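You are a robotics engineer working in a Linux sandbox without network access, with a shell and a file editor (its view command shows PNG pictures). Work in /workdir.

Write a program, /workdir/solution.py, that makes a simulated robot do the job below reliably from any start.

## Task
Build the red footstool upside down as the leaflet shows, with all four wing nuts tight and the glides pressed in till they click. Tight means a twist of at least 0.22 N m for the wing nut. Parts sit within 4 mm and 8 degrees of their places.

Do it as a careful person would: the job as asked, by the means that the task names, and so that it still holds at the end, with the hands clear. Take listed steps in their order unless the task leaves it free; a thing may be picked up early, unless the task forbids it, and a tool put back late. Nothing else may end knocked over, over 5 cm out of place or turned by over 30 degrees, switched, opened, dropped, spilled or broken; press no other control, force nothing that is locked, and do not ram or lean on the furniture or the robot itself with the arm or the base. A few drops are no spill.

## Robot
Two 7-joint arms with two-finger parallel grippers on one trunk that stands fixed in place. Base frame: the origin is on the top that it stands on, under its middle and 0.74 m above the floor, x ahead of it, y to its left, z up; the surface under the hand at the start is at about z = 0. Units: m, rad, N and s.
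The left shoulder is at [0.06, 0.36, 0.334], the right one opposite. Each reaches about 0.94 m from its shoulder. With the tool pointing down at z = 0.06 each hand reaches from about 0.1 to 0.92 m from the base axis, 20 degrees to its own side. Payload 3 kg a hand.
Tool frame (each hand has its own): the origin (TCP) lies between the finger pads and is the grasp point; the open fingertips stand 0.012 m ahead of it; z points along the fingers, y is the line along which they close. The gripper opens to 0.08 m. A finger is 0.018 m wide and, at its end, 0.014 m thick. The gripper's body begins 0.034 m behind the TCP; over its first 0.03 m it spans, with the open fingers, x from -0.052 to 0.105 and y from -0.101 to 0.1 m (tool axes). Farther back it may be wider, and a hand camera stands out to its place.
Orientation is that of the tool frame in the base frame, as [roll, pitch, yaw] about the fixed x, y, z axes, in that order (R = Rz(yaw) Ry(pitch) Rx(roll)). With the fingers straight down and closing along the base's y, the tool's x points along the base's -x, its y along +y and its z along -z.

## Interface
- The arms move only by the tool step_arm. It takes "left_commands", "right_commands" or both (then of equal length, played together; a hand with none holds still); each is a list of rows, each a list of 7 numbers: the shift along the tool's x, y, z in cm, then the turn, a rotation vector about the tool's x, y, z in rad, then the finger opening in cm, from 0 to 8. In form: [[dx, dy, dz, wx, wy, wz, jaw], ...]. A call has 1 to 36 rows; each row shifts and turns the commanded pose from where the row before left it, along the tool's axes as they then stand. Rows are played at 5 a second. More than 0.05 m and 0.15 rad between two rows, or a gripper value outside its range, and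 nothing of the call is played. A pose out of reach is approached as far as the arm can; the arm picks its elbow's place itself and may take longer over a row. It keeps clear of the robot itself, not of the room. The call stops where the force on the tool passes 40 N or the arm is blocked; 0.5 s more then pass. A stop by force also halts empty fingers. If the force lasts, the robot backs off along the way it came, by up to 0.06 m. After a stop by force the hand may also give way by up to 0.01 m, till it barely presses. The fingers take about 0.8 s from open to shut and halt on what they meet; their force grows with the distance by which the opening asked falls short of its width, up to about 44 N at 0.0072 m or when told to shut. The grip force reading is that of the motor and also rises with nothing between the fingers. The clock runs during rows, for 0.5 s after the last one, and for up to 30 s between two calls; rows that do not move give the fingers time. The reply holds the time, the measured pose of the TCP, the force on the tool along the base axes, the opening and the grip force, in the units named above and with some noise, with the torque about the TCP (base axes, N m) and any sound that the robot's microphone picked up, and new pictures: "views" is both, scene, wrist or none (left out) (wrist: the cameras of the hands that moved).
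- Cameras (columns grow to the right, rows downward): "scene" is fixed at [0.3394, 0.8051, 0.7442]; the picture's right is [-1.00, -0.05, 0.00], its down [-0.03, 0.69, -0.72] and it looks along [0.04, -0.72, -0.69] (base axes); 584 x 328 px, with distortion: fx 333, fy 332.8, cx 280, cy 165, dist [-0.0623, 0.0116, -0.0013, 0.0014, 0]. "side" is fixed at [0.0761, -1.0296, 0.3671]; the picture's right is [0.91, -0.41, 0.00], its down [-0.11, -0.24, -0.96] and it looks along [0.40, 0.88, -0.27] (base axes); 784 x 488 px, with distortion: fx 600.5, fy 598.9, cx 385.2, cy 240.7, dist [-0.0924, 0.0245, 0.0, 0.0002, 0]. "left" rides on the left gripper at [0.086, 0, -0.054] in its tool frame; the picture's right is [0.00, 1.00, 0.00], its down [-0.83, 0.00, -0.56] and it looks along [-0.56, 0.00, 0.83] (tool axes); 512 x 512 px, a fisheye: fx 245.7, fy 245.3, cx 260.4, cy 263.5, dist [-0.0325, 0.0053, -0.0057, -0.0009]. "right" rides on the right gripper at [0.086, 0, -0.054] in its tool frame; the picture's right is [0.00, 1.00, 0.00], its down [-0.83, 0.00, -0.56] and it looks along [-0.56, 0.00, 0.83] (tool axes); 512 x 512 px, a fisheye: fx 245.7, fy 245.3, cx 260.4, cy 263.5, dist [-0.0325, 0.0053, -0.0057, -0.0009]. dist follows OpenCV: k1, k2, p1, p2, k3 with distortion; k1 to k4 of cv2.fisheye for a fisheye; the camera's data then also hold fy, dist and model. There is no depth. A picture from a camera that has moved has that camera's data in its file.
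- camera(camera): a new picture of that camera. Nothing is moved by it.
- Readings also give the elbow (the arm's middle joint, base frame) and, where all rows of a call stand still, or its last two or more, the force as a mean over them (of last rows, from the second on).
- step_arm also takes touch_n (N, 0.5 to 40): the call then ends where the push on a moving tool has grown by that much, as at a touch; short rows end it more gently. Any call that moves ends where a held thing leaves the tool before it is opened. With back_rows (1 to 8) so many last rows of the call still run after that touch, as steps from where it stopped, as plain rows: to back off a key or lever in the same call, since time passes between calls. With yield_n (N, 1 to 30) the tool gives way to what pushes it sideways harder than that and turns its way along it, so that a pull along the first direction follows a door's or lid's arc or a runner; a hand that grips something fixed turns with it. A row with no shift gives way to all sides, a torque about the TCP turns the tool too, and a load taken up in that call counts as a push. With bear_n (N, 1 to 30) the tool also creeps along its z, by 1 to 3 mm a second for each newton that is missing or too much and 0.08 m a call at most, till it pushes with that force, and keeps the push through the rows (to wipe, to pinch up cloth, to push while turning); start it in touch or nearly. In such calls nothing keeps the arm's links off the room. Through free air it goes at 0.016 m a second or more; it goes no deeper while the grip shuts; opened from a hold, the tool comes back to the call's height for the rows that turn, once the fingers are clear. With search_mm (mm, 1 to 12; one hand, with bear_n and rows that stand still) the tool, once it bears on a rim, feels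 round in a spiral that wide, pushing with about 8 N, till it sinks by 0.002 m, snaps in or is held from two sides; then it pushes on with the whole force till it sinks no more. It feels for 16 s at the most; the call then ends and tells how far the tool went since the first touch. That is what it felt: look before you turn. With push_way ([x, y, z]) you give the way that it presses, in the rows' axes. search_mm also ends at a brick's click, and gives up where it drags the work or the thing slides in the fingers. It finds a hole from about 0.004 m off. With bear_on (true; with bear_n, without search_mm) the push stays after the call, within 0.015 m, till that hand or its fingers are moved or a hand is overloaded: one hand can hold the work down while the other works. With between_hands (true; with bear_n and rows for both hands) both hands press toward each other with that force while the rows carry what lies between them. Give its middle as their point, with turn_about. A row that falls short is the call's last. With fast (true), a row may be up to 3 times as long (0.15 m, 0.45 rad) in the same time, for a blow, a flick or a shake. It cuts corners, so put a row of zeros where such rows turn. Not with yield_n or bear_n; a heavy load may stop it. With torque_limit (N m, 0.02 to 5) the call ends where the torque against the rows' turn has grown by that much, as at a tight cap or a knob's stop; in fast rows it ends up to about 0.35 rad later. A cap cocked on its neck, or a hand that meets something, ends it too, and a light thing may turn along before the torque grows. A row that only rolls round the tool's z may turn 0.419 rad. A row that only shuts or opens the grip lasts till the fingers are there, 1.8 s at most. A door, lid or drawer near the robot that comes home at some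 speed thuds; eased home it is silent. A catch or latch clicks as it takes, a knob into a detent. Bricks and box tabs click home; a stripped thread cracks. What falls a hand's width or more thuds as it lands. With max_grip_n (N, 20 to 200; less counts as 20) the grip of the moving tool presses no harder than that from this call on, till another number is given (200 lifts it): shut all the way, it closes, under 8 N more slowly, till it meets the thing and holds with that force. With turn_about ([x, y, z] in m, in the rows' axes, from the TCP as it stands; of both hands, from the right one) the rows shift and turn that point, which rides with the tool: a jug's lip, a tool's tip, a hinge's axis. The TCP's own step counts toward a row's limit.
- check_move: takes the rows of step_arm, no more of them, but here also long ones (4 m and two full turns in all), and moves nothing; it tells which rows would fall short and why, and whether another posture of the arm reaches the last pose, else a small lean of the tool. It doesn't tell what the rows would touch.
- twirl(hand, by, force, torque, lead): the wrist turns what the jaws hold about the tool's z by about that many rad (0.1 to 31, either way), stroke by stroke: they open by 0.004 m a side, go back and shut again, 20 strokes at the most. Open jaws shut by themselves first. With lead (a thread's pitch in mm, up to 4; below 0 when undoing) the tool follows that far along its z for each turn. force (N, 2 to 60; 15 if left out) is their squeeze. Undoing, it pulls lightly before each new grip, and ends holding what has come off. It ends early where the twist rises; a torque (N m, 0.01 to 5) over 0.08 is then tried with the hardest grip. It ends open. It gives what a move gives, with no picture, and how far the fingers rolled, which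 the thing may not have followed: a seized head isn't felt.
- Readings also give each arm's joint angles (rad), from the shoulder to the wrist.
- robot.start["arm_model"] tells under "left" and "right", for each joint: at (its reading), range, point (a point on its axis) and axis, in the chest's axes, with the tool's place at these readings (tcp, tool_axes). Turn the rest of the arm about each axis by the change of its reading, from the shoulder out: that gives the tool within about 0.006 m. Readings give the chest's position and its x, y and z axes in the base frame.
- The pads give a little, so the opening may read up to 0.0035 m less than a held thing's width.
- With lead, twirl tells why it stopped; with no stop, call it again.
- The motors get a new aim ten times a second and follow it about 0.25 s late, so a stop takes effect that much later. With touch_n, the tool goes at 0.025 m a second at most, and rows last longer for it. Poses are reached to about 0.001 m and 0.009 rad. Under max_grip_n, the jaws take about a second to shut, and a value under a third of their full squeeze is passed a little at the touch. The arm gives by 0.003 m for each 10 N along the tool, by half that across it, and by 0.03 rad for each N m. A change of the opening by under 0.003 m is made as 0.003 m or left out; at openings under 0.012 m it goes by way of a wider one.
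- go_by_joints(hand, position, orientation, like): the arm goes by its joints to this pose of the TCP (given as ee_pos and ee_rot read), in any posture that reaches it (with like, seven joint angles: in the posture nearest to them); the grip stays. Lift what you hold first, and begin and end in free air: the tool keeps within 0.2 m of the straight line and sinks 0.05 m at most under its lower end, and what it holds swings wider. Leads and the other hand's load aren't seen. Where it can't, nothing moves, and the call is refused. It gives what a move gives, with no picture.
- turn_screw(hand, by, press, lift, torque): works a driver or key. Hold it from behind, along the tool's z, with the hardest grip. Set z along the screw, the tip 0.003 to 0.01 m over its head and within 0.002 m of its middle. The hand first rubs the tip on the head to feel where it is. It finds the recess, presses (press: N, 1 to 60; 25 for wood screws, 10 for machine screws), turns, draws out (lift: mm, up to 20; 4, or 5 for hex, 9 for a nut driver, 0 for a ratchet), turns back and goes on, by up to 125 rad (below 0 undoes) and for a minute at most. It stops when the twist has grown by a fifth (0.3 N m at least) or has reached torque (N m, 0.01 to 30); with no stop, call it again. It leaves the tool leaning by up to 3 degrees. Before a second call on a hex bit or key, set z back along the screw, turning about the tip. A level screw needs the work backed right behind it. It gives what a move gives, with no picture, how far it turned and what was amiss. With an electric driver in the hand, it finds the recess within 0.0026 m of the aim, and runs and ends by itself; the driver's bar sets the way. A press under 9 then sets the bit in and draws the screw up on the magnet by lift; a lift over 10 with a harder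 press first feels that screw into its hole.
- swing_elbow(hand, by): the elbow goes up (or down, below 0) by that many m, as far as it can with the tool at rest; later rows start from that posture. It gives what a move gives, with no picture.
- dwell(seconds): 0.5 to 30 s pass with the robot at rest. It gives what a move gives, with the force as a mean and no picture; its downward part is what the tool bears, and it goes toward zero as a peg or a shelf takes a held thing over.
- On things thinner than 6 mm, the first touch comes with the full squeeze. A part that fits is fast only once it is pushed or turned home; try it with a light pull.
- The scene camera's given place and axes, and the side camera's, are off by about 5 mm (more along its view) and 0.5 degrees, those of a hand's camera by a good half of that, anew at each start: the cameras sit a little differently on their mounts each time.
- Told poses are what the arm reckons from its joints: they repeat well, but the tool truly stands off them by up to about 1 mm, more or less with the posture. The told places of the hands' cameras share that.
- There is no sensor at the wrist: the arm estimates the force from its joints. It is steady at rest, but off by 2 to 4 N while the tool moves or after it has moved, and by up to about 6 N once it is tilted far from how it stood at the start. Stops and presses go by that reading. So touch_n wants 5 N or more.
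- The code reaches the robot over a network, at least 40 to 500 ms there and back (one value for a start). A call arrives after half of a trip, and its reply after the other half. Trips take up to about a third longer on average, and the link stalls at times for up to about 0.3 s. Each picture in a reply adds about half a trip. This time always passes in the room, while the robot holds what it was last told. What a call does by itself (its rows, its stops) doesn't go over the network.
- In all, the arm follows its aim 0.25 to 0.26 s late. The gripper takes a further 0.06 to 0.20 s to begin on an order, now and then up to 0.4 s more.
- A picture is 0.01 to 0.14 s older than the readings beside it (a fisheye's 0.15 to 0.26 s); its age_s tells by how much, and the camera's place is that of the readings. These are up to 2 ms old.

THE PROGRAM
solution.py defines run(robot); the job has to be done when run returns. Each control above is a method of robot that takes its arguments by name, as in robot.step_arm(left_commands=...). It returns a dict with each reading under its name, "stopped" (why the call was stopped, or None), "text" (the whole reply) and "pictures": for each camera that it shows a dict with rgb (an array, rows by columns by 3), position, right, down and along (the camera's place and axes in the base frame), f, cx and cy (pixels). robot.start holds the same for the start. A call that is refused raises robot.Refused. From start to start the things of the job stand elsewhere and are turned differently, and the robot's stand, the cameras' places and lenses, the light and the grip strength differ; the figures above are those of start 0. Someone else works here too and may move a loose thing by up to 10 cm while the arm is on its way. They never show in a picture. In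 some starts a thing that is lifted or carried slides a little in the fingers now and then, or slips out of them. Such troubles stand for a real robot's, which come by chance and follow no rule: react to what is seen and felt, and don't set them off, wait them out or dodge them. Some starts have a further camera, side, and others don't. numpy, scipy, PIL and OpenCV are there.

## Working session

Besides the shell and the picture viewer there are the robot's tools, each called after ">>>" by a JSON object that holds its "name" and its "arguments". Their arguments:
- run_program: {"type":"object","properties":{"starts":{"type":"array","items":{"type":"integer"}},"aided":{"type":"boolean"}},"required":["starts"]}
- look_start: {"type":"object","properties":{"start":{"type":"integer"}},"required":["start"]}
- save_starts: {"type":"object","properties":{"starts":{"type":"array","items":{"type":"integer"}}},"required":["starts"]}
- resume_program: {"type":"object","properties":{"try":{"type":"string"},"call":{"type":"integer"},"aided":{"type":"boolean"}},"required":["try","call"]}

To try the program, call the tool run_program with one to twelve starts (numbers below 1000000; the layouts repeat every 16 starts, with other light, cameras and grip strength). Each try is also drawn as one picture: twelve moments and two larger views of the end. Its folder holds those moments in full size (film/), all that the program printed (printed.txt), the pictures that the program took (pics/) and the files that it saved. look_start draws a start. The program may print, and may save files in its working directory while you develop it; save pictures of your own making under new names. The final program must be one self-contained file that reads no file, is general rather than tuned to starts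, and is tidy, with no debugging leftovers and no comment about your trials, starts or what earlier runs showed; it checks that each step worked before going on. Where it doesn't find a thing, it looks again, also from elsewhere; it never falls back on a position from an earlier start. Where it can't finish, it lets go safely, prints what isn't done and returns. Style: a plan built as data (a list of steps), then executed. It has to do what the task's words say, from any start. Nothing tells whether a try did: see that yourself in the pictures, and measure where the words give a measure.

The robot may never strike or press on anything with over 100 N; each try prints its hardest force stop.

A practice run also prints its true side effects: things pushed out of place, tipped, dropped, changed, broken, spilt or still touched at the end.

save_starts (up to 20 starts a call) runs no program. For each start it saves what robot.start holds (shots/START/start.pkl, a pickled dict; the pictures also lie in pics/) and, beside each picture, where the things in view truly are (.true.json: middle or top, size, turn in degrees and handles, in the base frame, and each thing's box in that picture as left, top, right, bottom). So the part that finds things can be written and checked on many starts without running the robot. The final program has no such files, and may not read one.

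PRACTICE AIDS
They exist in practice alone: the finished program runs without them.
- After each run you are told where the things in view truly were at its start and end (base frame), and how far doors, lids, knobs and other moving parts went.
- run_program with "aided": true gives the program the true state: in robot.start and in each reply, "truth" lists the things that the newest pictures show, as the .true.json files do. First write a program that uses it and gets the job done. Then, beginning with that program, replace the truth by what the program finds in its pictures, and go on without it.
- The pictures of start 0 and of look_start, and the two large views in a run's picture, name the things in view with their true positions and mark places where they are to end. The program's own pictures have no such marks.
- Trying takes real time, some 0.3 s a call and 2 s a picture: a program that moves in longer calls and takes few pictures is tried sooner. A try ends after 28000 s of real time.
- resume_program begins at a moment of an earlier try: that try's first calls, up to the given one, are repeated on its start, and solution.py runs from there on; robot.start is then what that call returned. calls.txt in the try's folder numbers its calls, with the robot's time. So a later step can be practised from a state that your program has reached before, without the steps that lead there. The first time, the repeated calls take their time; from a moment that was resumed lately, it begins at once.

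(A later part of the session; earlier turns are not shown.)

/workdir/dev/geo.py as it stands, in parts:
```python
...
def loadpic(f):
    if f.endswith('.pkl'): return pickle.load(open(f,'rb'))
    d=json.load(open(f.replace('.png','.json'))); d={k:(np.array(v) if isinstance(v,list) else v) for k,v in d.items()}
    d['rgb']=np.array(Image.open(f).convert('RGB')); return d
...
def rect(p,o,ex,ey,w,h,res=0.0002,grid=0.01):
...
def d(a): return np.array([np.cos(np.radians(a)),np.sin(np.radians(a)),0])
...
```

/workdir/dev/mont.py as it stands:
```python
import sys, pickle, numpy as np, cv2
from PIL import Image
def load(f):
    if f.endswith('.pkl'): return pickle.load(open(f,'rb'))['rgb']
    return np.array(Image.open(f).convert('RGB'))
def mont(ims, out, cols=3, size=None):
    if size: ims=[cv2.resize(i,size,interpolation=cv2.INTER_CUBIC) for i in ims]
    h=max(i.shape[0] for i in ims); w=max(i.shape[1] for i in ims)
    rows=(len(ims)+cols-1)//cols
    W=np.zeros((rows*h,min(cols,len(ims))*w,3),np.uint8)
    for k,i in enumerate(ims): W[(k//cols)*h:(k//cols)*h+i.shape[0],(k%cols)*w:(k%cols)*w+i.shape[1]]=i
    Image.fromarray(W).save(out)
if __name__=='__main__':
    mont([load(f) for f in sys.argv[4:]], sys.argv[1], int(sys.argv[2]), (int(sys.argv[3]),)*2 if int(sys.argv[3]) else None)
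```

>>> {"name": "run_program", "arguments": {"starts": [0,4,14,15]}}

```text
start 0: the program ran to its end; ended at 37 s after 24 calls; force stops 0; side effects: none; picture: runs/004_start0/film.png
truly, at the start (base frame, m): padded footstool top middle [0.372, -0.058, 0.069], turned -89.0 degrees; turned leg middle [0.142, 0.068, 0.089], turned 34.0 degrees; turned leg middle [0.08, 0.122, 0.02], turned 0.0 degrees; turned leg middle [0.564, 0.24, 0.089], turned -116.0 degrees; turned leg middle [0.538, -0.052, 0.089], turned -76.0 degrees; long rail middle [0.438, -0.369, 0.024], turned -69.0 degrees; long rail middle [0.441, -0.546, 0.024], turned 8.0 degrees; notched rail middle [0.343, -0.323, 0.024], turned -82.0 degrees; notched rail middle [0.581, -0.371, 0.024], turned -84.0 degrees; long cleat middle [0.247, -0.346, 0.006], turned 115.0 degrees; short cleat middle [0.176, -0.11, 0.006], turned 66.0 degrees; wing nut middle [0.245, 0.331, 0.01], turned -48.0 degrees; wing nut middle [0.539, 0.335, 0.01], turned 169.0 degrees; wing nut middle [0.203, 0.194, 0.01], turned -172.0 degrees; wing nut middle [0.15, 0.141, 0.01], turned -86.0 degrees; floor glide middle [0.209, 0.258, 0.011], turned -118.0 degrees
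truly, at the end (base frame, m): padded footstool top middle [0.372, -0.058, 0.069], turned -89.0 degrees; turned leg middle [0.142, 0.068, 0.089], turned 34.0 degrees; turned leg middle [0.08, 0.122, 0.02], turned 0.0 degrees; turned leg middle [0.564, 0.24, 0.089], turned -116.0 degrees; turned leg middle [0.538, -0.052, 0.089], turned -76.0 degrees; long rail middle [0.438, -0.369, 0.024], turned -69.0 degrees; long rail middle [0.441, -0.546, 0.024], turned 8.0 degrees; notched rail middle [0.343, -0.323, 0.024], turned -82.0 degrees; notched rail middle [0.581, -0.371, 0.024], turned -84.0 degrees; long cleat middle [0.247, -0.346, 0.006], turned 115.0 degrees; short cleat middle [0.176, -0.11, 0.006], turned 66.0 degrees; wing nut middle [0.245, 0.331, 0.01], turned -48.0 degrees; wing nut middle [0.539, 0.335, 0.01], turned 169.0 degrees; wing nut middle [0.203, 0.194, 0.01], turned -172.0 degrees; wing nut middle [0.15, 0.141, 0.01], turned -86.0 degrees; floor glide middle [0.209, 0.258, 0.011], turned -118.0 degrees
time: 6.9
left_ee_pos: [0.45, 0.2906, 0.3591]
left_ee_rot: [3.141, 0.002, 3.14]
left_contact_force: [0.8, 0.2, -0.8]
left_ft_torque: [0.08, -0.05, -0.02]
left_gripper_width: 0.0801
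left_grip_force: 0.0
left_joint angles: [0.105, -0.489, 0.065, 2.491, 0.033, 1.14, 0.147]
left_elbow: [-0.016, 0.3629, 0.652]
right_ee_pos: [0.4497, -0.1192, 0.4402]
right_ee_rot: [-3.136, 0.874, -1.565]
right_contact_force: [0.9, -2.8, 0.0]
right_ft_torque: [0.03, 0.18, 0.3]
right_gripper_width: 0.0801
right_grip_force: 0.1
right_joint angles: [0.949, -0.581, -0.546, 2.477, 0.654, 0.88, -1.506]
right_elbow: [0.028, -0.478, 0.637]
right joints allow a turn about the tool's z of: [3.665, -3.316]
chest position: [0.0, -0.0, 0.3341]
chest axes: [[1.0, 0.0, 0.0], [0.0, 1.0, 0.0], [0.0, 0.0, 1.0]]
{'stopped': None, 'text': "left hand would fall short: row 2 (row 2: the arm would meet the robot's body; short by 0.074 m and 0.0 rad; no clear posture reaches the last pose from here)", 'left hand would fall short': "row 2 (row 2: the arm would meet the robot's body; short by 0.074 m and 0.0 rad; no clear posture reaches the last pose from here)", 'pictures': {}}

start 4: the program ran to its end; ended at 30 s after 24 calls; force stops 0; side effects: none; picture: runs/004_start4/film.png
truly, at the start (base frame, m): padded footstool top middle [0.362, -0.204, 0.069], turned -92.0 degrees; turned leg middle [0.333, 0.258, 0.089], turned 92.0 degrees; turned leg middle [0.175, 0.204, 0.089], turned 180.0 degrees; turned leg middle [0.564, 0.017, 0.089], turned 76.0 degrees; turned leg middle [0.531, -0.09, 0.089], turned 156.0 degrees; long rail middle [0.455, -0.487, 0.024], turned -86.0 degrees; long rail middle [0.522, -0.473, 0.024], turned -96.0 degrees; notched rail middle [0.182, -0.24, 0.024], turned 108.0 degrees; notched rail middle [0.405, -0.596, 0.024], turned -100.0 degrees; long cleat middle [0.314, -0.512, 0.006], turned -90.0 degrees; short cleat middle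 [0.186, -0.509, 0.006], turned 44.0 degrees; wing nut middle [0.453, -0.03, 0.01], turned 3.0 degrees; wing nut middle [0.671, 0.047, 0.01], turned 122.0 degrees; wing nut middle [0.553, 0.166, 0.01], turned -14.0 degrees; wing nut middle [0.134, -0.032, 0.01], turned -83.0 degrees; floor glide middle [0.115, 0.03, 0.011], turned 49.0 degrees
truly, at the end (base frame, m): padded footstool top middle [0.362, -0.204, 0.069], turned -92.0 degrees; turned leg middle [0.333, 0.258, 0.089], turned 92.0 degrees; turned leg middle [0.175, 0.204, 0.089], turned 180.0 degrees; turned leg middle [0.564, 0.017, 0.089], turned 76.0 degrees; turned leg middle [0.531, -0.09, 0.089], turned 156.0 degrees; long rail middle [0.455, -0.487, 0.024], turned -86.0 degrees; long rail middle [0.522, -0.473, 0.024], turned -96.0 degrees; notched rail middle [0.182, -0.24, 0.024], turned 108.0 degrees; notched rail middle [0.405, -0.596, 0.024], turned -100.0 degrees; long cleat middle [0.314, -0.512, 0.006], turned -90.0 degrees; short cleat middle [0.186, -0.509, 0.006], turned 44.0 degrees; wing nut middle [0.453, -0.03, 0.01], turned 3.0 degrees; wing nut middle [0.671, 0.047, 0.01], turned 122.0 degrees; wing nut middle [0.553, 0.166, 0.01], turned -14.0 degrees; wing nut middle [0.134, -0.032, 0.01], turned -83.0 degrees; floor glide middle [0.115, 0.03, 0.011], turned 49.0 degrees
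time: 7.8
left_ee_pos: [0.4499, 0.2902, 0.3598]
left_ee_rot: [3.142, 0.0, 3.141]
left_contact_force: [-0.8, 0.1, -0.1]
left_ft_torque: [-0.07, -0.25, 0.11]
left_gripper_width: 0.0799
left_grip_force: 0.2
left_joint angles: [0.344, -0.494, -0.15, 2.487, -0.079, 1.143, 0.244]
left_elbow: [-0.009, 0.398, 0.6513]
right_ee_pos: [0.4493, -0.1192, 0.44]
right_ee_rot: [-3.138, 0.872, -1.566]
right_contact_force: [-0.2, -1.3, 0.3]
right_ft_torque: [0.32, 0.22, -0.29]
right_gripper_width: 0.0799
right_grip_force: 0.0
right_joint angles: [0.593, -0.496, -0.253, 2.452, 0.848, 1.005, -1.639]
right_elbow: [0.005, -0.422, 0.6501]
right joints allow a turn about the tool's z of: [3.84, -3.316]
chest position: [-0.0, 0.0001, 0.334]
chest axes: [[1.0, 0.0, 0.0], [0.0, 1.0, 0.0], [0.0, 0.0, 1.0]]
{'stopped': None, 'text': "left hand would fall short: row 2 (row 2: the arm would meet the robot's body; short by 0.074 m and 0.0 rad; no clear posture reaches the last pose from here)", 'left hand would fall short': "row 2 (row 2: the arm would meet the robot's body; short by 0.074 m and 0.0 rad; no clear posture reaches the last pose from here)", 'pictures': {}}

start 14: the program ran to its end; ended at 27 s after 24 calls; force stops 0; side effects: none; picture: runs/004_start14/film.png
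truly, at the start (base frame, m): padded footstool top middle [0.372, 0.005, 0.069], turned -89.0 degrees; turned leg middle [0.609, 0.327, 0.089], turned -161.0 degrees; turned leg middle [0.469, 0.434, 0.089], turned -169.0 degrees; turned leg middle [0.191, 0.445, 0.089], turned -25.0 degrees; turned leg middle [0.534, 0.182, 0.089], turned 85.0 degrees; long rail middle [0.448, -0.252, 0.024], turned -86.0 degrees; long rail middle [0.594, -0.323, 0.024], turned 127.0 degrees; notched rail middle [0.381, -0.293, 0.024], turned 107.0 degrees; notched rail middle [0.464, -0.419, 0.024], turned -63.0 degrees; long cleat middle [0.293, -0.279, 0.006], turned -101.0 degrees; short cleat middle [0.147, -0.157, 0.006], turned 84.0 degrees; wing nut middle [0.186, 0.263, 0.01], turned 135.0 degrees; wing nut middle [0.217, 0.011, 0.01], turned 76.0 degrees; wing nut middle [0.087, 0.128, 0.01], turned -35.0 degrees; wing nut middle [0.271, 0.453, 0.01], turned 169.0 degrees; floor glide middle [0.292, 0.52, 0.011], turned 50.0 degrees
truly, at the end (base frame, m): padded footstool top middle [0.372, 0.005, 0.069], turned -89.0 degrees; turned leg middle [0.609, 0.327, 0.089], turned -161.0 degrees; turned leg middle [0.469, 0.434, 0.089], turned -169.0 degrees; turned leg middle [0.191, 0.445, 0.089], turned -25.0 degrees; turned leg middle [0.534, 0.182, 0.089], turned 85.0 degrees; long rail middle [0.448, -0.252, 0.024], turned -86.0 degrees; long rail middle [0.594, -0.323, 0.024], turned 127.0 degrees; notched rail middle [0.381, -0.293, 0.024], turned 107.0 degrees; notched rail middle [0.464, -0.419, 0.024], turned -63.0 degrees; long cleat middle [0.293, -0.279, 0.006], turned -101.0 degrees; short cleat middle [0.147, -0.157, 0.006], turned 84.0 degrees; wing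 nut middle [0.186, 0.263, 0.01], turned 135.0 degrees; wing nut middle [0.217, 0.011, 0.01], turned 76.0 degrees; wing nut middle [0.087, 0.128, 0.01], turned -35.0 degrees; wing nut middle [0.271, 0.453, 0.01], turned 169.0 degrees; floor glide middle [0.292, 0.52, 0.011], turned 50.0 degrees
time: 6.0
left_ee_pos: [0.45, 0.2897, 0.3594]
left_ee_rot: [3.142, 0.0, 3.142]
left_contact_force: [-0.4, 0.0, 1.2]
left_ft_torque: [0.1, -0.1, -0.07]
left_gripper_width: 0.08
left_grip_force: 0.1
left_joint angles: [0.187, -0.487, -0.007, 2.489, -0.003, 1.14, 0.182]
left_elbow: [-0.0139, 0.3741, 0.6521]
right_ee_pos: [0.4498, -0.1195, 0.4395]
right_ee_rot: [-3.14, 0.875, -1.569]
right_contact_force: [-1.1, -1.3, -0.8]
right_ft_torque: [0.09, 0.09, -0.19]
right_gripper_width: 0.08
right_grip_force: 0.0
right_joint angles: [0.829, -0.543, -0.449, 2.468, 0.731, 0.923, -1.559]
right_elbow: [0.0191, -0.4579, 0.643]
right joints allow a turn about the tool's z of: [3.84, -3.316]
chest position: [-0.0, -0.0001, 0.334]
chest axes: [[1.0, 0.0001, 0.0], [-0.0001, 1.0, 0.0], [0.0, 0.0, 1.0]]
{'stopped': None, 'text': "left hand would fall short: row 2 (row 2: the arm would meet the robot's body; short by 0.076 m and 0.0 rad; no clear posture reaches the last pose from here)", 'left hand would fall short': "row 2 (row 2: the arm would meet the robot's body; short by 0.076 m and 0.0 rad; no clear posture reaches the last pose from here)", 'pictures': {}}

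start 15: the program ran to its end; ended at 28 s after 24 calls; force stops 0; side effects: none; picture: runs/004_start15/film.png
truly, at the start (base frame, m): padded footstool top middle [0.292, -0.117, 0.069], turned -88.0 degrees; turned leg middle [0.342, 0.315, 0.089], turned -56.0 degrees; turned leg middle [-0.007, 0.146, 0.089], turned 68.0 degrees; turned leg middle [0.563, 0.159, 0.089], turned 121.0 degrees; turned leg middle [0.511, -0.013, 0.089], turned 21.0 degrees; long rail middle [0.415, -0.425, 0.024], turned -87.0 degrees; long rail middle [0.474, -0.389, 0.024], turned 94.0 degrees; notched rail middle [0.342, -0.489, 0.024], turned 70.0 degrees; notched rail middle [0.383, -0.642, 0.024], turned 23.0 degrees; long cleat middle [0.279, -0.45, 0.006], turned -87.0 degrees; short cleat middle [0.187, -0.427, 0.006], turned 88.0 degrees; wing nut middle [0.075, -0.059, 0.01], turned 90.0 degrees; wing nut middle [0.137, -0.246, 0.01], turned 15.0 degrees; wing nut middle [0.16, 0.088, 0.01], turned 161.0 degrees; wing nut middle [0.215, 0.32, 0.01], turned -132.0 degrees; floor glide middle [0.036, -0.075, 0.011], turned -87.0 degrees
truly, at the end (base frame, m): padded footstool top middle [0.292, -0.117, 0.069], turned -88.0 degrees; turned leg middle [0.342, 0.315, 0.089], turned -56.0 degrees; turned leg middle [-0.007, 0.146, 0.089], turned 68.0 degrees; turned leg middle [0.563, 0.159, 0.089], turned 121.0 degrees; turned leg middle [0.511, -0.013, 0.089], turned 21.0 degrees; long rail middle [0.415, -0.425, 0.024], turned -87.0 degrees; long rail middle [0.474, -0.389, 0.024], turned 94.0 degrees; notched rail middle [0.342, -0.489, 0.024], turned 70.0 degrees; notched rail middle [0.383, -0.642, 0.024], turned 23.0 degrees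; long cleat middle [0.279, -0.45, 0.006], turned -87.0 degrees; short cleat middle [0.187, -0.427, 0.006], turned 88.0 degrees; wing nut middle [0.075, -0.059, 0.01], turned 90.0 degrees; wing nut middle [0.137, -0.246, 0.01], turned 15.0 degrees; wing nut middle [0.16, 0.088, 0.01], turned 161.0 degrees; wing nut middle [0.215, 0.32, 0.01], turned -132.0 degrees; floor glide middle [0.036, -0.075, 0.011], turned -87.0 degrees
time: 7.7
left_ee_pos: [0.4492, 0.289, 0.3597]
left_ee_rot: [3.14, 0.0, 3.14]
left_contact_force: [0.6, 0.3, 1.0]
left_ft_torque: [0.16, -0.12, 0.04]
left_gripper_width: 0.08
left_grip_force: 0.1
left_joint angles: [0.347, -0.496, -0.15, 2.489, -0.079, 1.145, 0.248]
left_elbow: [-0.01, 0.3978, 0.6511]
right_ee_pos: [0.4495, -0.1194, 0.4397]
right_ee_rot: [-3.136, 0.873, -1.566]
right_contact_force: [-2.9, 0.4, -0.7]
right_ft_torque: [0.04, -0.33, -0.23]
right_gripper_width: 0.08
right_grip_force: 0.1
right_joint angles: [0.517, -0.487, -0.19, 2.449, 0.878, 1.03, -1.658]
right_elbow: [0.001, -0.411, 0.651]
right joints allow a turn about the tool's z of: [3.84, -3.316]
chest position: [0.0, -0.0, 0.3341]
chest axes: [[1.0, 0.0, 0.0], [0.0, 1.0, 0.0], [0.0, 0.0, 1.0]]
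{'stopped': None, 'text': "left hand would fall short: row 2 (row 2: the arm would meet the robot's body; short by 0.078 m and 0.0 rad; no clear posture reaches the last pose from here)", 'left hand would fall short': "row 2 (row 2: the arm would meet the robot's body; short by 0.078 m and 0.0 rad; no clear posture reaches the last pose from here)", 'pictures': {}}
```

```bash
cd /workdir; ls -la --time-style=full-iso runs/ runs/*/calls.txt; tail -1 runs/*/calls.txt
```

```text
-rw-r--r-- 1 agent agent  165 1970-01-01 00:00:00.000000000 +0000 runs/002_start0/calls.txt
-rw-r--r-- 1 agent agent 1392 1970-01-01 00:00:00.000000000 +0000 runs/003_start0/calls.txt
-rw-r--r-- 1 agent agent  425 1970-01-01 00:00:00.000000000 +0000 runs/004_start0/calls.txt
-rw-r--r-- 1 agent agent  422 1970-01-01 00:00:00.000000000 +0000 runs/004_start14/calls.txt
-rw-r--r-- 1 agent agent  425 1970-01-01 00:00:00.000000000 +0000 runs/004_start15/calls.txt
-rw-r--r-- 1 agent agent  425 1970-01-01 00:00:00.000000000 +0000 runs/004_start4/calls.txt

runs/:
total 32
drwxr-xr-x 8 agent agent 4096 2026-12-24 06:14:03.049381149 +0000 .
drwxr-xr-x 7 agent agent 4096 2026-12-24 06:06:20.889401904 +0000 ..
drwxr-xr-x 4 agent agent 4096 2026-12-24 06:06:35.789401234 +0000 002_start0
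drwxr-xr-x 4 agent agent 4096 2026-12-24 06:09:45.873392698 +0000 003_start0
drwxr-xr-x 4 agent agent 4096 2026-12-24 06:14:40.185379481 +0000 004_start0
drwxr-xr-x 4 agent agent 4096 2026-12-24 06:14:30.361379922 +0000 004_start14
drwxr-xr-x 4 agent agent 4096 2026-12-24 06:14:30.877379899 +0000 004_start15
drwxr-xr-x 4 agent agent 4096 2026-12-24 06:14:35.005379713 +0000 004_start4tail: option used in invalid context -- 1
```

```bash
cd /workdir; cat > /tmp/m.py <<'EOF'
import sys; sys.path.insert(0,'dev')
from geo import *; from mont import mont
ims=[]
for k in [0,2]:
    p=loadpic(f'runs/004_start14/hand{k}.pkl'); t,R=p['tool']
    ex=R[:,0] if k==0 else R[:,1]
    ims.append(rect(p,t-R[:,2]*0.08,ex,R[:,2],0.26,0.22,0.00034))
for k in [3,4]:
    p=loadpic(f'runs/004_start14/hand{k}.pkl'); ims.append(cv2.resize(p['rgb'][::-1,::-1][100:430,60:450],ims[0].shape[1::-1],interpolation=cv2.INTER_CUBIC))
mont(ims,'pics/a.png',2)
EOF
python3 /tmp/m.py
```

```text
(no output)
```

View /workdir/pics/a.png

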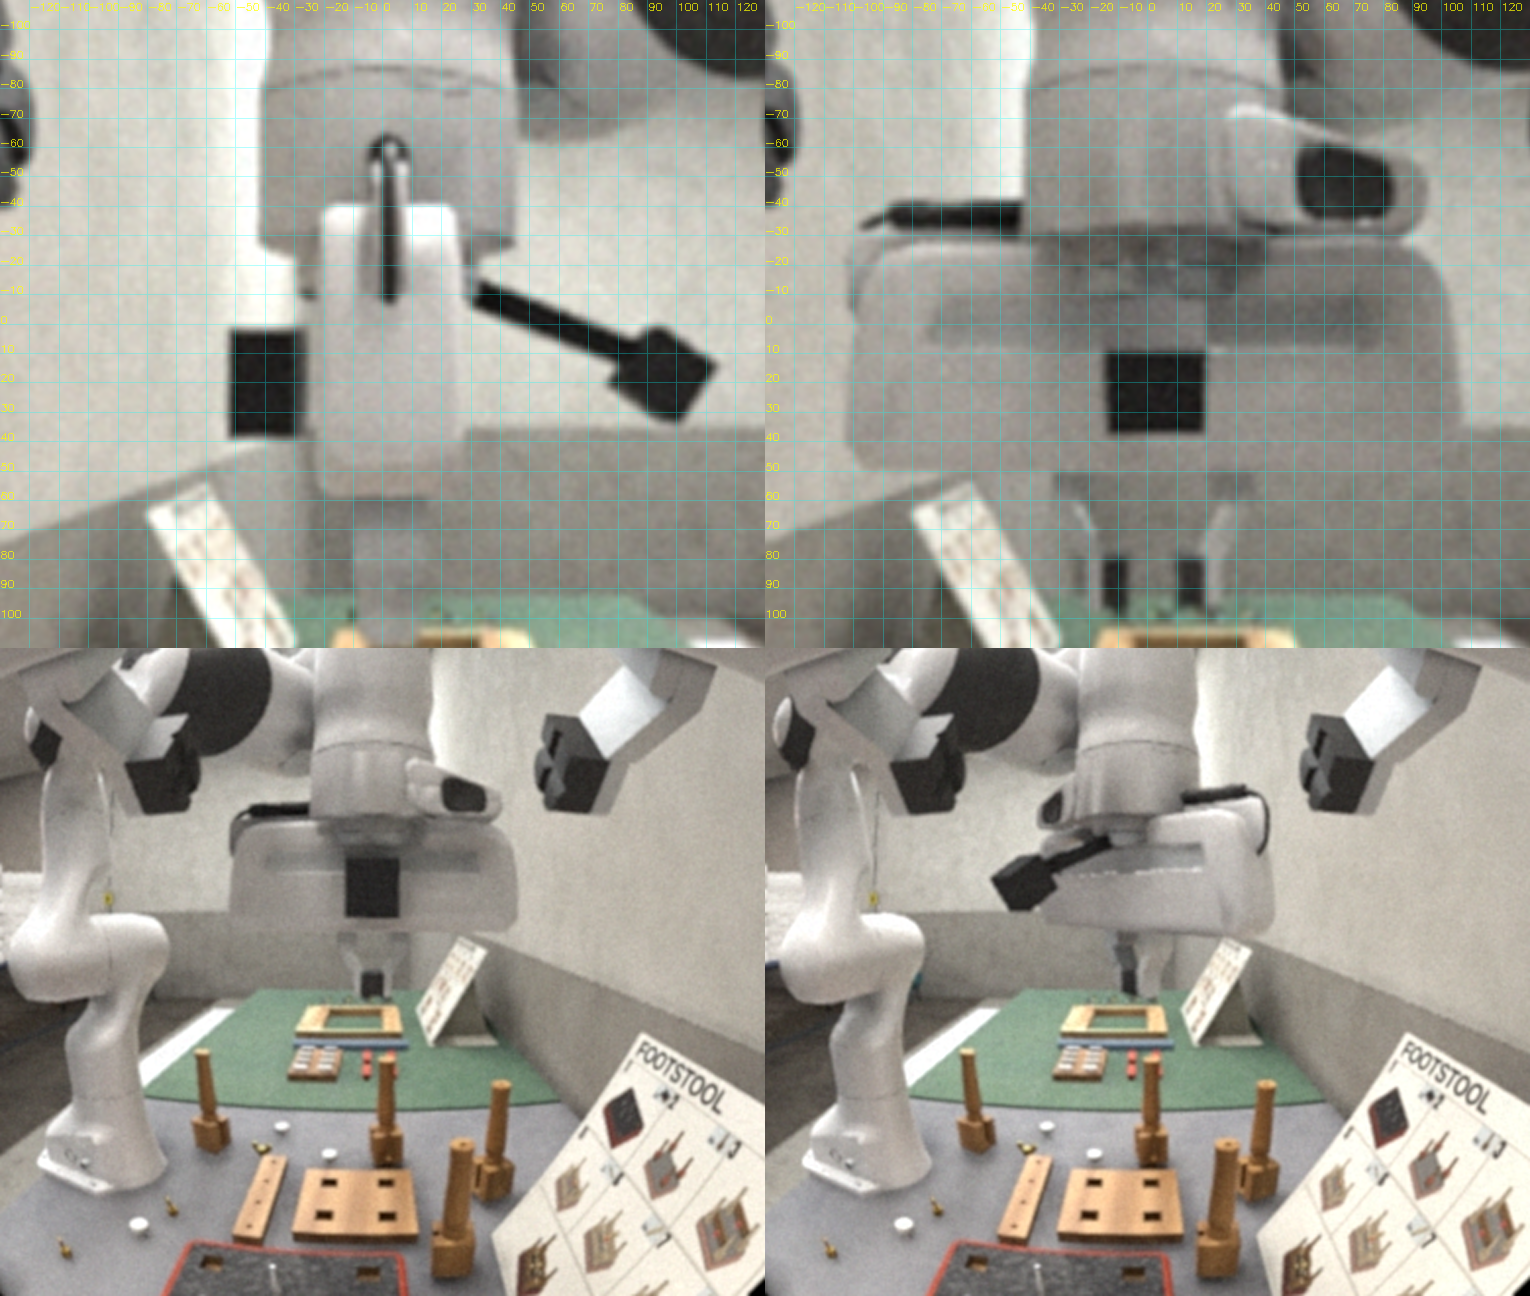

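```bash
cd /workdir; mkdir -p src
cat > src/00_head.py <<'EOF'
"""Builds the red footstool upside down, as its leaflet shows."""
import itertools
from dataclasses import dataclass, field

import cv2
import numpy as np
from scipy import ndimage
from scipy.spatial.transform import Rotation

cv2.setNumThreads(1)
X, Y, Z = np.eye(3)
MM, DEG = 0.001, np.pi / 180
HANDS = ('left', 'right')


# ---------------------------------------------------------------- poses (4 x 4 matrices)

def pose(place=(0, 0, 0), turn=(0, 0, 0)):
    """The pose with this place and this rotation vector."""
    T = np.eye(4)
    T[:3, :3] = cv2.Rodrigues(np.array(turn, float))[0]
    T[:3, 3] = place
    return T


def turned(axis, angle):
    return pose(turn=axis * angle)


def raised(T, height):
    return pose(Z * height) @ T


def inv(T):
    out = np.zeros_like(T)
    out[..., :3, :3] = np.swapaxes(T[..., :3, :3], -1, -2)
    out[..., :3, 3] = -np.einsum('...ji,...j->...i', T[..., :3, :3], T[..., :3, 3])
    out[..., 3, 3] = 1
    return out


def apply(T, points):
    return np.asarray(points) @ np.swapaxes(T[..., :3, :3], -1, -2) + (T[:3, 3] if T.ndim == 2 else T[..., None, :3, 3])


def rotvec(R):
    return Rotation.from_matrix(R[..., :3, :3]).as_rotvec()


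def norm(v):
    return np.sqrt(np.einsum('...i,...i', v, v))


def unit(v):
    return v / np.maximum(norm(v), 1e-12)[..., None]


def gap(A, B):
    """Distance and angle between two poses."""
    return norm(A[:3, 3] - B[:3, 3]), norm(rotvec(inv(A) @ B))


def between(A, B, share):
    """The pose at this share of the straight way from A to B."""
    T = A @ pose(turn=rotvec(inv(A) @ B) * share)
    T[:3, 3] = A[:3, 3] + share * (B[:3, 3] - A[:3, 3])
    return T


def yaw_of(T):
    return np.arctan2(T[1, 0], T[0, 0])


def wrap(angle, period=2 * np.pi):
    return (angle + period / 2) % period - period / 2


def hand_down(place, yaw=0.0, pitch=0.0):
    """A tool pose with the fingers down; pitch lifts the camera, and at yaw 0 the camera is on the robot's side."""
    return pose(place, Z * yaw) @ turned(Y, np.pi) @ turned(Y, pitch)
EOF
cat > src/10_kin.py <<'EOF'


# ---------------------------------------------------------------- the arms' kinematics

UPPER, FORE, KINK, WRIST, FLANGE = 0.316, 0.384, 0.0825, 0.088, 0.207
LINKS = [pose((a, 0, 0), X * alpha * np.pi / 2) @ pose((0, 0, d)) for a, d, alpha in
         [(0, 0, 0), (0, 0, -1), (0, UPPER, 1), (KINK, 0, 1), (-KINK, FORE, -1), (0, 0, 1), (WRIST, 0, 1)]]
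ARM_BALLS = [  # link, centre in its frame, radius
    (0, (0, -0.07, 0), 0.06), (0, (0, 0, -0.07), 0.06), (1, (0, 0, 0.07), 0.06), (1, (0, 0, 0), 0.06),
    (1, (0, -0.07, 0.02), 0.06), (1, (0, -0.13, 0), 0.06), (1, (0, -0.19, 0), 0.06), (2, (0, 0, -0.07), 0.06),
    (2, (0.04, 0.03, -0.03), 0.06), (2, (0.0825, 0.055, 0), 0.057), (3, (0, 0, 0), 0.057), (3, (0, 0, 0.055), 0.057),
    (3, (-0.05, 0.04, 0.03), 0.06), (3, (-0.0825, 0.09, 0), 0.06), (4, (0, 0, -0.23), 0.058),
    (4, (0, 0.04, -0.18), 0.05), (4, (0, 0.075, -0.13), 0.04), (4, (0, 0.085, -0.07), 0.04),
    (4, (0, 0.08, 0), 0.052), (4, (0, 0.03, 0), 0.052), (5, (0, 0, 0.005), 0.05), (5, (0.045, 0, 0), 0.05),
    (5, (0.088, 0.035, 0), 0.048), (5, (0.088, -0.015, 0), 0.048), (6, (0, 0, 0.07), 0.047),
    (6, (0.045, 0.045, 0.082), 0.028)]
BALL_LINK, BALL_CENTRE, BALL_RADIUS = (np.array(column) for column in zip(*ARM_BALLS))


def spin(angles):
    """Poses turned about z by these angles."""
    T = np.zeros(np.shape(angles) + (4, 4))
    T[..., 0, 0] = T[..., 1, 1] = np.cos(angles)
    T[..., 1, 0] = np.sin(angles)
    T[..., 0, 1] = -T[..., 1, 0]
    T[..., 2, 2] = T[..., 3, 3] = 1
    return T


class Chain:
    """One arm's joints, in the angles that the robot reads."""

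    def __init__(self, start, hand):
        model, side = start['arm_model'][hand], 1 if hand == 'right' else -1
        self.low, self.high = np.array(model['range']).T
        self.shoulder = np.array(start['chest position']) + model['point'][0]
        self.sign = np.array([side, 1, side, -1, side, -1, side])
        self.zero = np.array([0, 0, 0, 0, 0, np.pi, side * np.pi / 4])
        self.tool = pose((0, 0, FLANGE), -Z * (np.pi + side * np.pi / 4))

    def frames(self, q):
        """The frames of the seven links and of the tool, for any array of postures."""
        turns, T, out = spin(q * self.sign + self.zero), pose(self.shoulder), []
        for k in range(7):
            T = T @ LINKS[k] @ turns[..., k, :, :]
            out.append(T)
        return np.stack(out + [T @ self.tool], -3)

    def balls(self, frames):
        links = frames[..., BALL_LINK, :, :]
        return np.einsum('...ij,...j->...i', links[..., :3, :3], BALL_CENTRE) + links[..., :3, 3]

    def slack(self, q):
        """How far postures stay inside the joints' ranges."""
        return np.minimum(q - self.low, self.high - q).min(-1)

    def postures(self, T, count=72):
        """The postures that reach a tool pose, sampled along the last joint."""
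        q7 = np.linspace(self.low[6], self.high[6], count) * self.sign[6] + self.zero[6]
        sixth = T @ inv(self.tool) @ spin(-q7) @ inv(LINKS[6])
        v = np.einsum('nji,nj->ni', sixth[:, :3, :3], self.shoulder - sixth[:, :3, 3])
        a, b = np.hypot(UPPER, KINK), np.hypot(FORE, KINK)
        with np.errstate(invalid='ignore'):
            q4 = np.arccos((a * a + b * b - norm(v) ** 2) / (2 * a * b)) + np.arctan(KINK / UPPER) \
                + np.arctan(KINK / FORE) - np.pi
            u = inv(LINKS[2] @ LINKS[3] @ spin(q4) @ LINKS[4])[:, :3, 3]
            spread = np.arcsin(u[:, 2] / np.hypot(v[:, 0], v[:, 1]))
        out = []
        for q6 in (spread, np.pi - spread) - np.arctan2(v[:, 1], v[:, 0]):
            w = np.einsum('nij,nj->ni', (LINKS[5] @ spin(q6))[:, :3, :3], v)
            q5 = np.arctan2(u[:, 1], u[:, 0]) - np.arctan2(w[:, 1], w[:, 0])
            R = sixth @ inv(LINKS[3] @ spin(q4) @ LINKS[4] @ spin(q5) @ LINKS[5] @ spin(q6))
            for s in (1, -1):
                out.append(np.stack([np.arctan2(s * R[:, 1, 2], s * R[:, 0, 2]), s * np.arccos(R[:, 2, 2].clip(-1, 1)),
                                     np.arctan2(s * R[:, 2, 1], -s * R[:, 2, 0]), q4, q5, q6, q7], 1))
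        middle = (self.low + self.high) / 2
        q = middle + wrap((np.concatenate(out) - self.zero) * self.sign - middle)
        return q[self.slack(q) > 0]

    def follow(self, q, poses):
        """The postures through which the arm follows these tool poses, and by how much it misses them."""
        q, out, miss = np.array(q, float), [], 0
        for T in poses:
            for _ in range(3):
                F = self.frames(q)
                axes, tool = F[..., :7, :3, 2] * self.sign[:, None], F[..., 7, :, :]
                J = np.concatenate([np.cross(axes, tool[..., None, :3, 3] - F[..., :7, :3, 3]), axes * 0.3], -1)
                error = np.concatenate([T[:3, 3] - tool[..., :3, 3], rotvec(T @ inv(tool)) * 0.3], -1)
                step = J @ np.linalg.solve(np.swapaxes(J, -1, -2) @ J + 1e-5 * np.eye(6), error[..., None])
                q = q + step[..., 0].clip(-0.3, 0.3)
            out.append(q)
            miss = np.maximum(miss, norm(error))
        return np.stack(out, -2), miss
EOF
cat > build.sh <<'EOF'
#!/bin/bash
# build.sh [tail.py] : concatenates src/*.py (+ tail) into solution.py ; lib.py is the same without tail
cd /workdir; cat src/*.py > dev/lib.py; cat dev/lib.py $1 > solution.py; python3 -m py_compile solution.py
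EOF
chmod +x build.sh; ./build.sh
cat > /tmp/m.py <<'EOF'
import sys,pickle,time; sys.path.insert(0,'dev')
from lib import *
np.set_printoptions(precision=4,suppress=True,linewidth=150)
for s in [0,5]:
  st=pickle.load(open(f'shots/{s}/start.pkl','rb'))
  for h in HANDS:
    c=Chain(st,h); q=np.array(st['arm_model'][h]['at']); T=c.frames(q)[7]
    print(T[:3,3],st[h+'_ee_pos'],Rotation.from_matrix(T[:3,:3]).as_euler('xyz'),st[h+'_ee_rot'])
    t=time.time(); Q=c.postures(T); print(len(Q),time.time()-t,np.abs(c.frames(Q)[:,7]-T).max(), norm(Q-q).min())
st=pickle.load(open(f'shots/0/start.pkl','rb'))
c=Chain(st,'left'); q=np.array(st['arm_model']['left']['at']); T=c.frames(q)[7]
B=hand_down([0.45,0.45,0.35]); print(c.follow(q,[between(T,B,s) for s in np.linspace(0,1,12)])[0][-1], [-0.07, -0.473, -0.143, 2.498, -0.073, 1.112, -0.166])
c=Chain(st,'right'); q=np.array(st['arm_model']['right']['at']); T=c.frames(q)[7]
B=hand_down([0.45,-0.1,0.38]); q=c.follow(q,[between(T,B,s) for s in np.linspace(0,1,12)])[0][-1]
C=hand_down([0.6169, -0.0195, 0.2957],0,-0.35);print(c.follow(q,[between(B,C,s) for s in np.linspace(0,1,12)])[0][-1], [0.325, 0.23, 0.265, 1.962, -0.394, 0.7, 0.841])
EOF
python3 /tmp/m.py
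```

```text
[0.5836 0.2899 0.3326] [0.5836, 0.29, 0.3327] [-3.1416  0.0006  3.1397] [3.141, 0.0, 3.14]Traceback (most recent call last):
  File "/tmp/m.py", line 9, in <module>
    t=time.time(); Q=c.postures(T); print(len(Q),time.time()-t,np.abs(c.frames(Q)[:,7]-T).max(), norm(Q-q).min())
                                                               ~~~~~~~~~~~~~~~~~~~~~~~~~~~~~~^^
    return umr_maximum(a, axis, None, out, keepdims, initial, where)
ValueError: zero-size array to reduction operation maximum which has no identity
```

```bash
cd /workdir; python3 - <<'EOF'
s=open('src/10_kin.py').read()
s=s.replace("""/ (2 * a * b)) + np.arctan(KINK / UPPER) \\
                + np.arctan(KINK / FORE) - np.pi""","""/ (2 * a * b)) - np.arctan(KINK / UPPER) \\
                - np.arctan(KINK / FORE) - np.pi""")
open('src/10_kin.py','w').write(s)
EOF
./build.sh; python3 /tmp/m.py
```

```text
[0.5836 0.2899 0.3326] [0.5836, 0.29, 0.3327] [-3.1416  0.0006  3.1397] [3.141, 0.0, 3.14]
41 0.0009407997131347656 1.4836222528291643e-15 0.38101461297947464
[ 0.5085 -0.203   0.3025] [0.5085, -0.203, 0.3021] [-3.141  -0.0013 -3.1409] [3.141, -0.002, -3.142]
44 0.0006585121154785156 1.104585173328232e-15 0.12465203689429598
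[0.5528 0.3013 0.2733] [0.5526, 0.301, 0.2731] [-3.1416  0.0003 -3.1415] [-3.141, 0.0, 3.141]
44 0.0006680488586425781 1.6407231476223139e-15 0.45300809437081224
[ 0.561  -0.1445  0.3583] [0.5608, -0.1448, 0.3582] [-3.1412  0.0003 -3.1412] [-3.141, 0.0, -3.142]
42 0.0005729198455810547 2.536924663398832e-15 1.0170448137422425
[-0.0689 -0.4717 -0.1441  2.4966 -0.0728  1.1136 -0.1653] [-0.07, -0.473, -0.143, 2.498, -0.073, 1.112, -0.166]
[ 0.327   0.2285  0.2628  1.9645 -0.3906  0.6948  0.8435] [0.325, 0.23, 0.265, 1.962, -0.394, 0.7, 0.841]
```

```bash
cd /workdir; cat > /tmp/m.py <<'EOF'
import sys; sys.path.insert(0,'dev')
from geo import *; from mont import mont
P=lambda n: loadpic(f'runs/003_start0/{n}.pkl')
ims=[rect(P('top_a'),[0.372,-0.058,0.05],d(-89),d(-179),0.31,0.24,0.0004),
 rect(P('plate'),[0.40,0.2,0.025],d(0),d(-90),0.31,0.24,0.0004),
 rect(P('top_a'),[0.03,0.0,0.0],d(90),d(0),0.62,0.48,0.0008,0.05),
 rect(P('lying_a'),[0.03,0.0,0.0],d(90),d(0),0.62,0.48,0.0008,0.05),
 ]
mont(ims,'pics/a.png',2)
EOF
python3 /tmp/m.py
```

```text
(no output)
```

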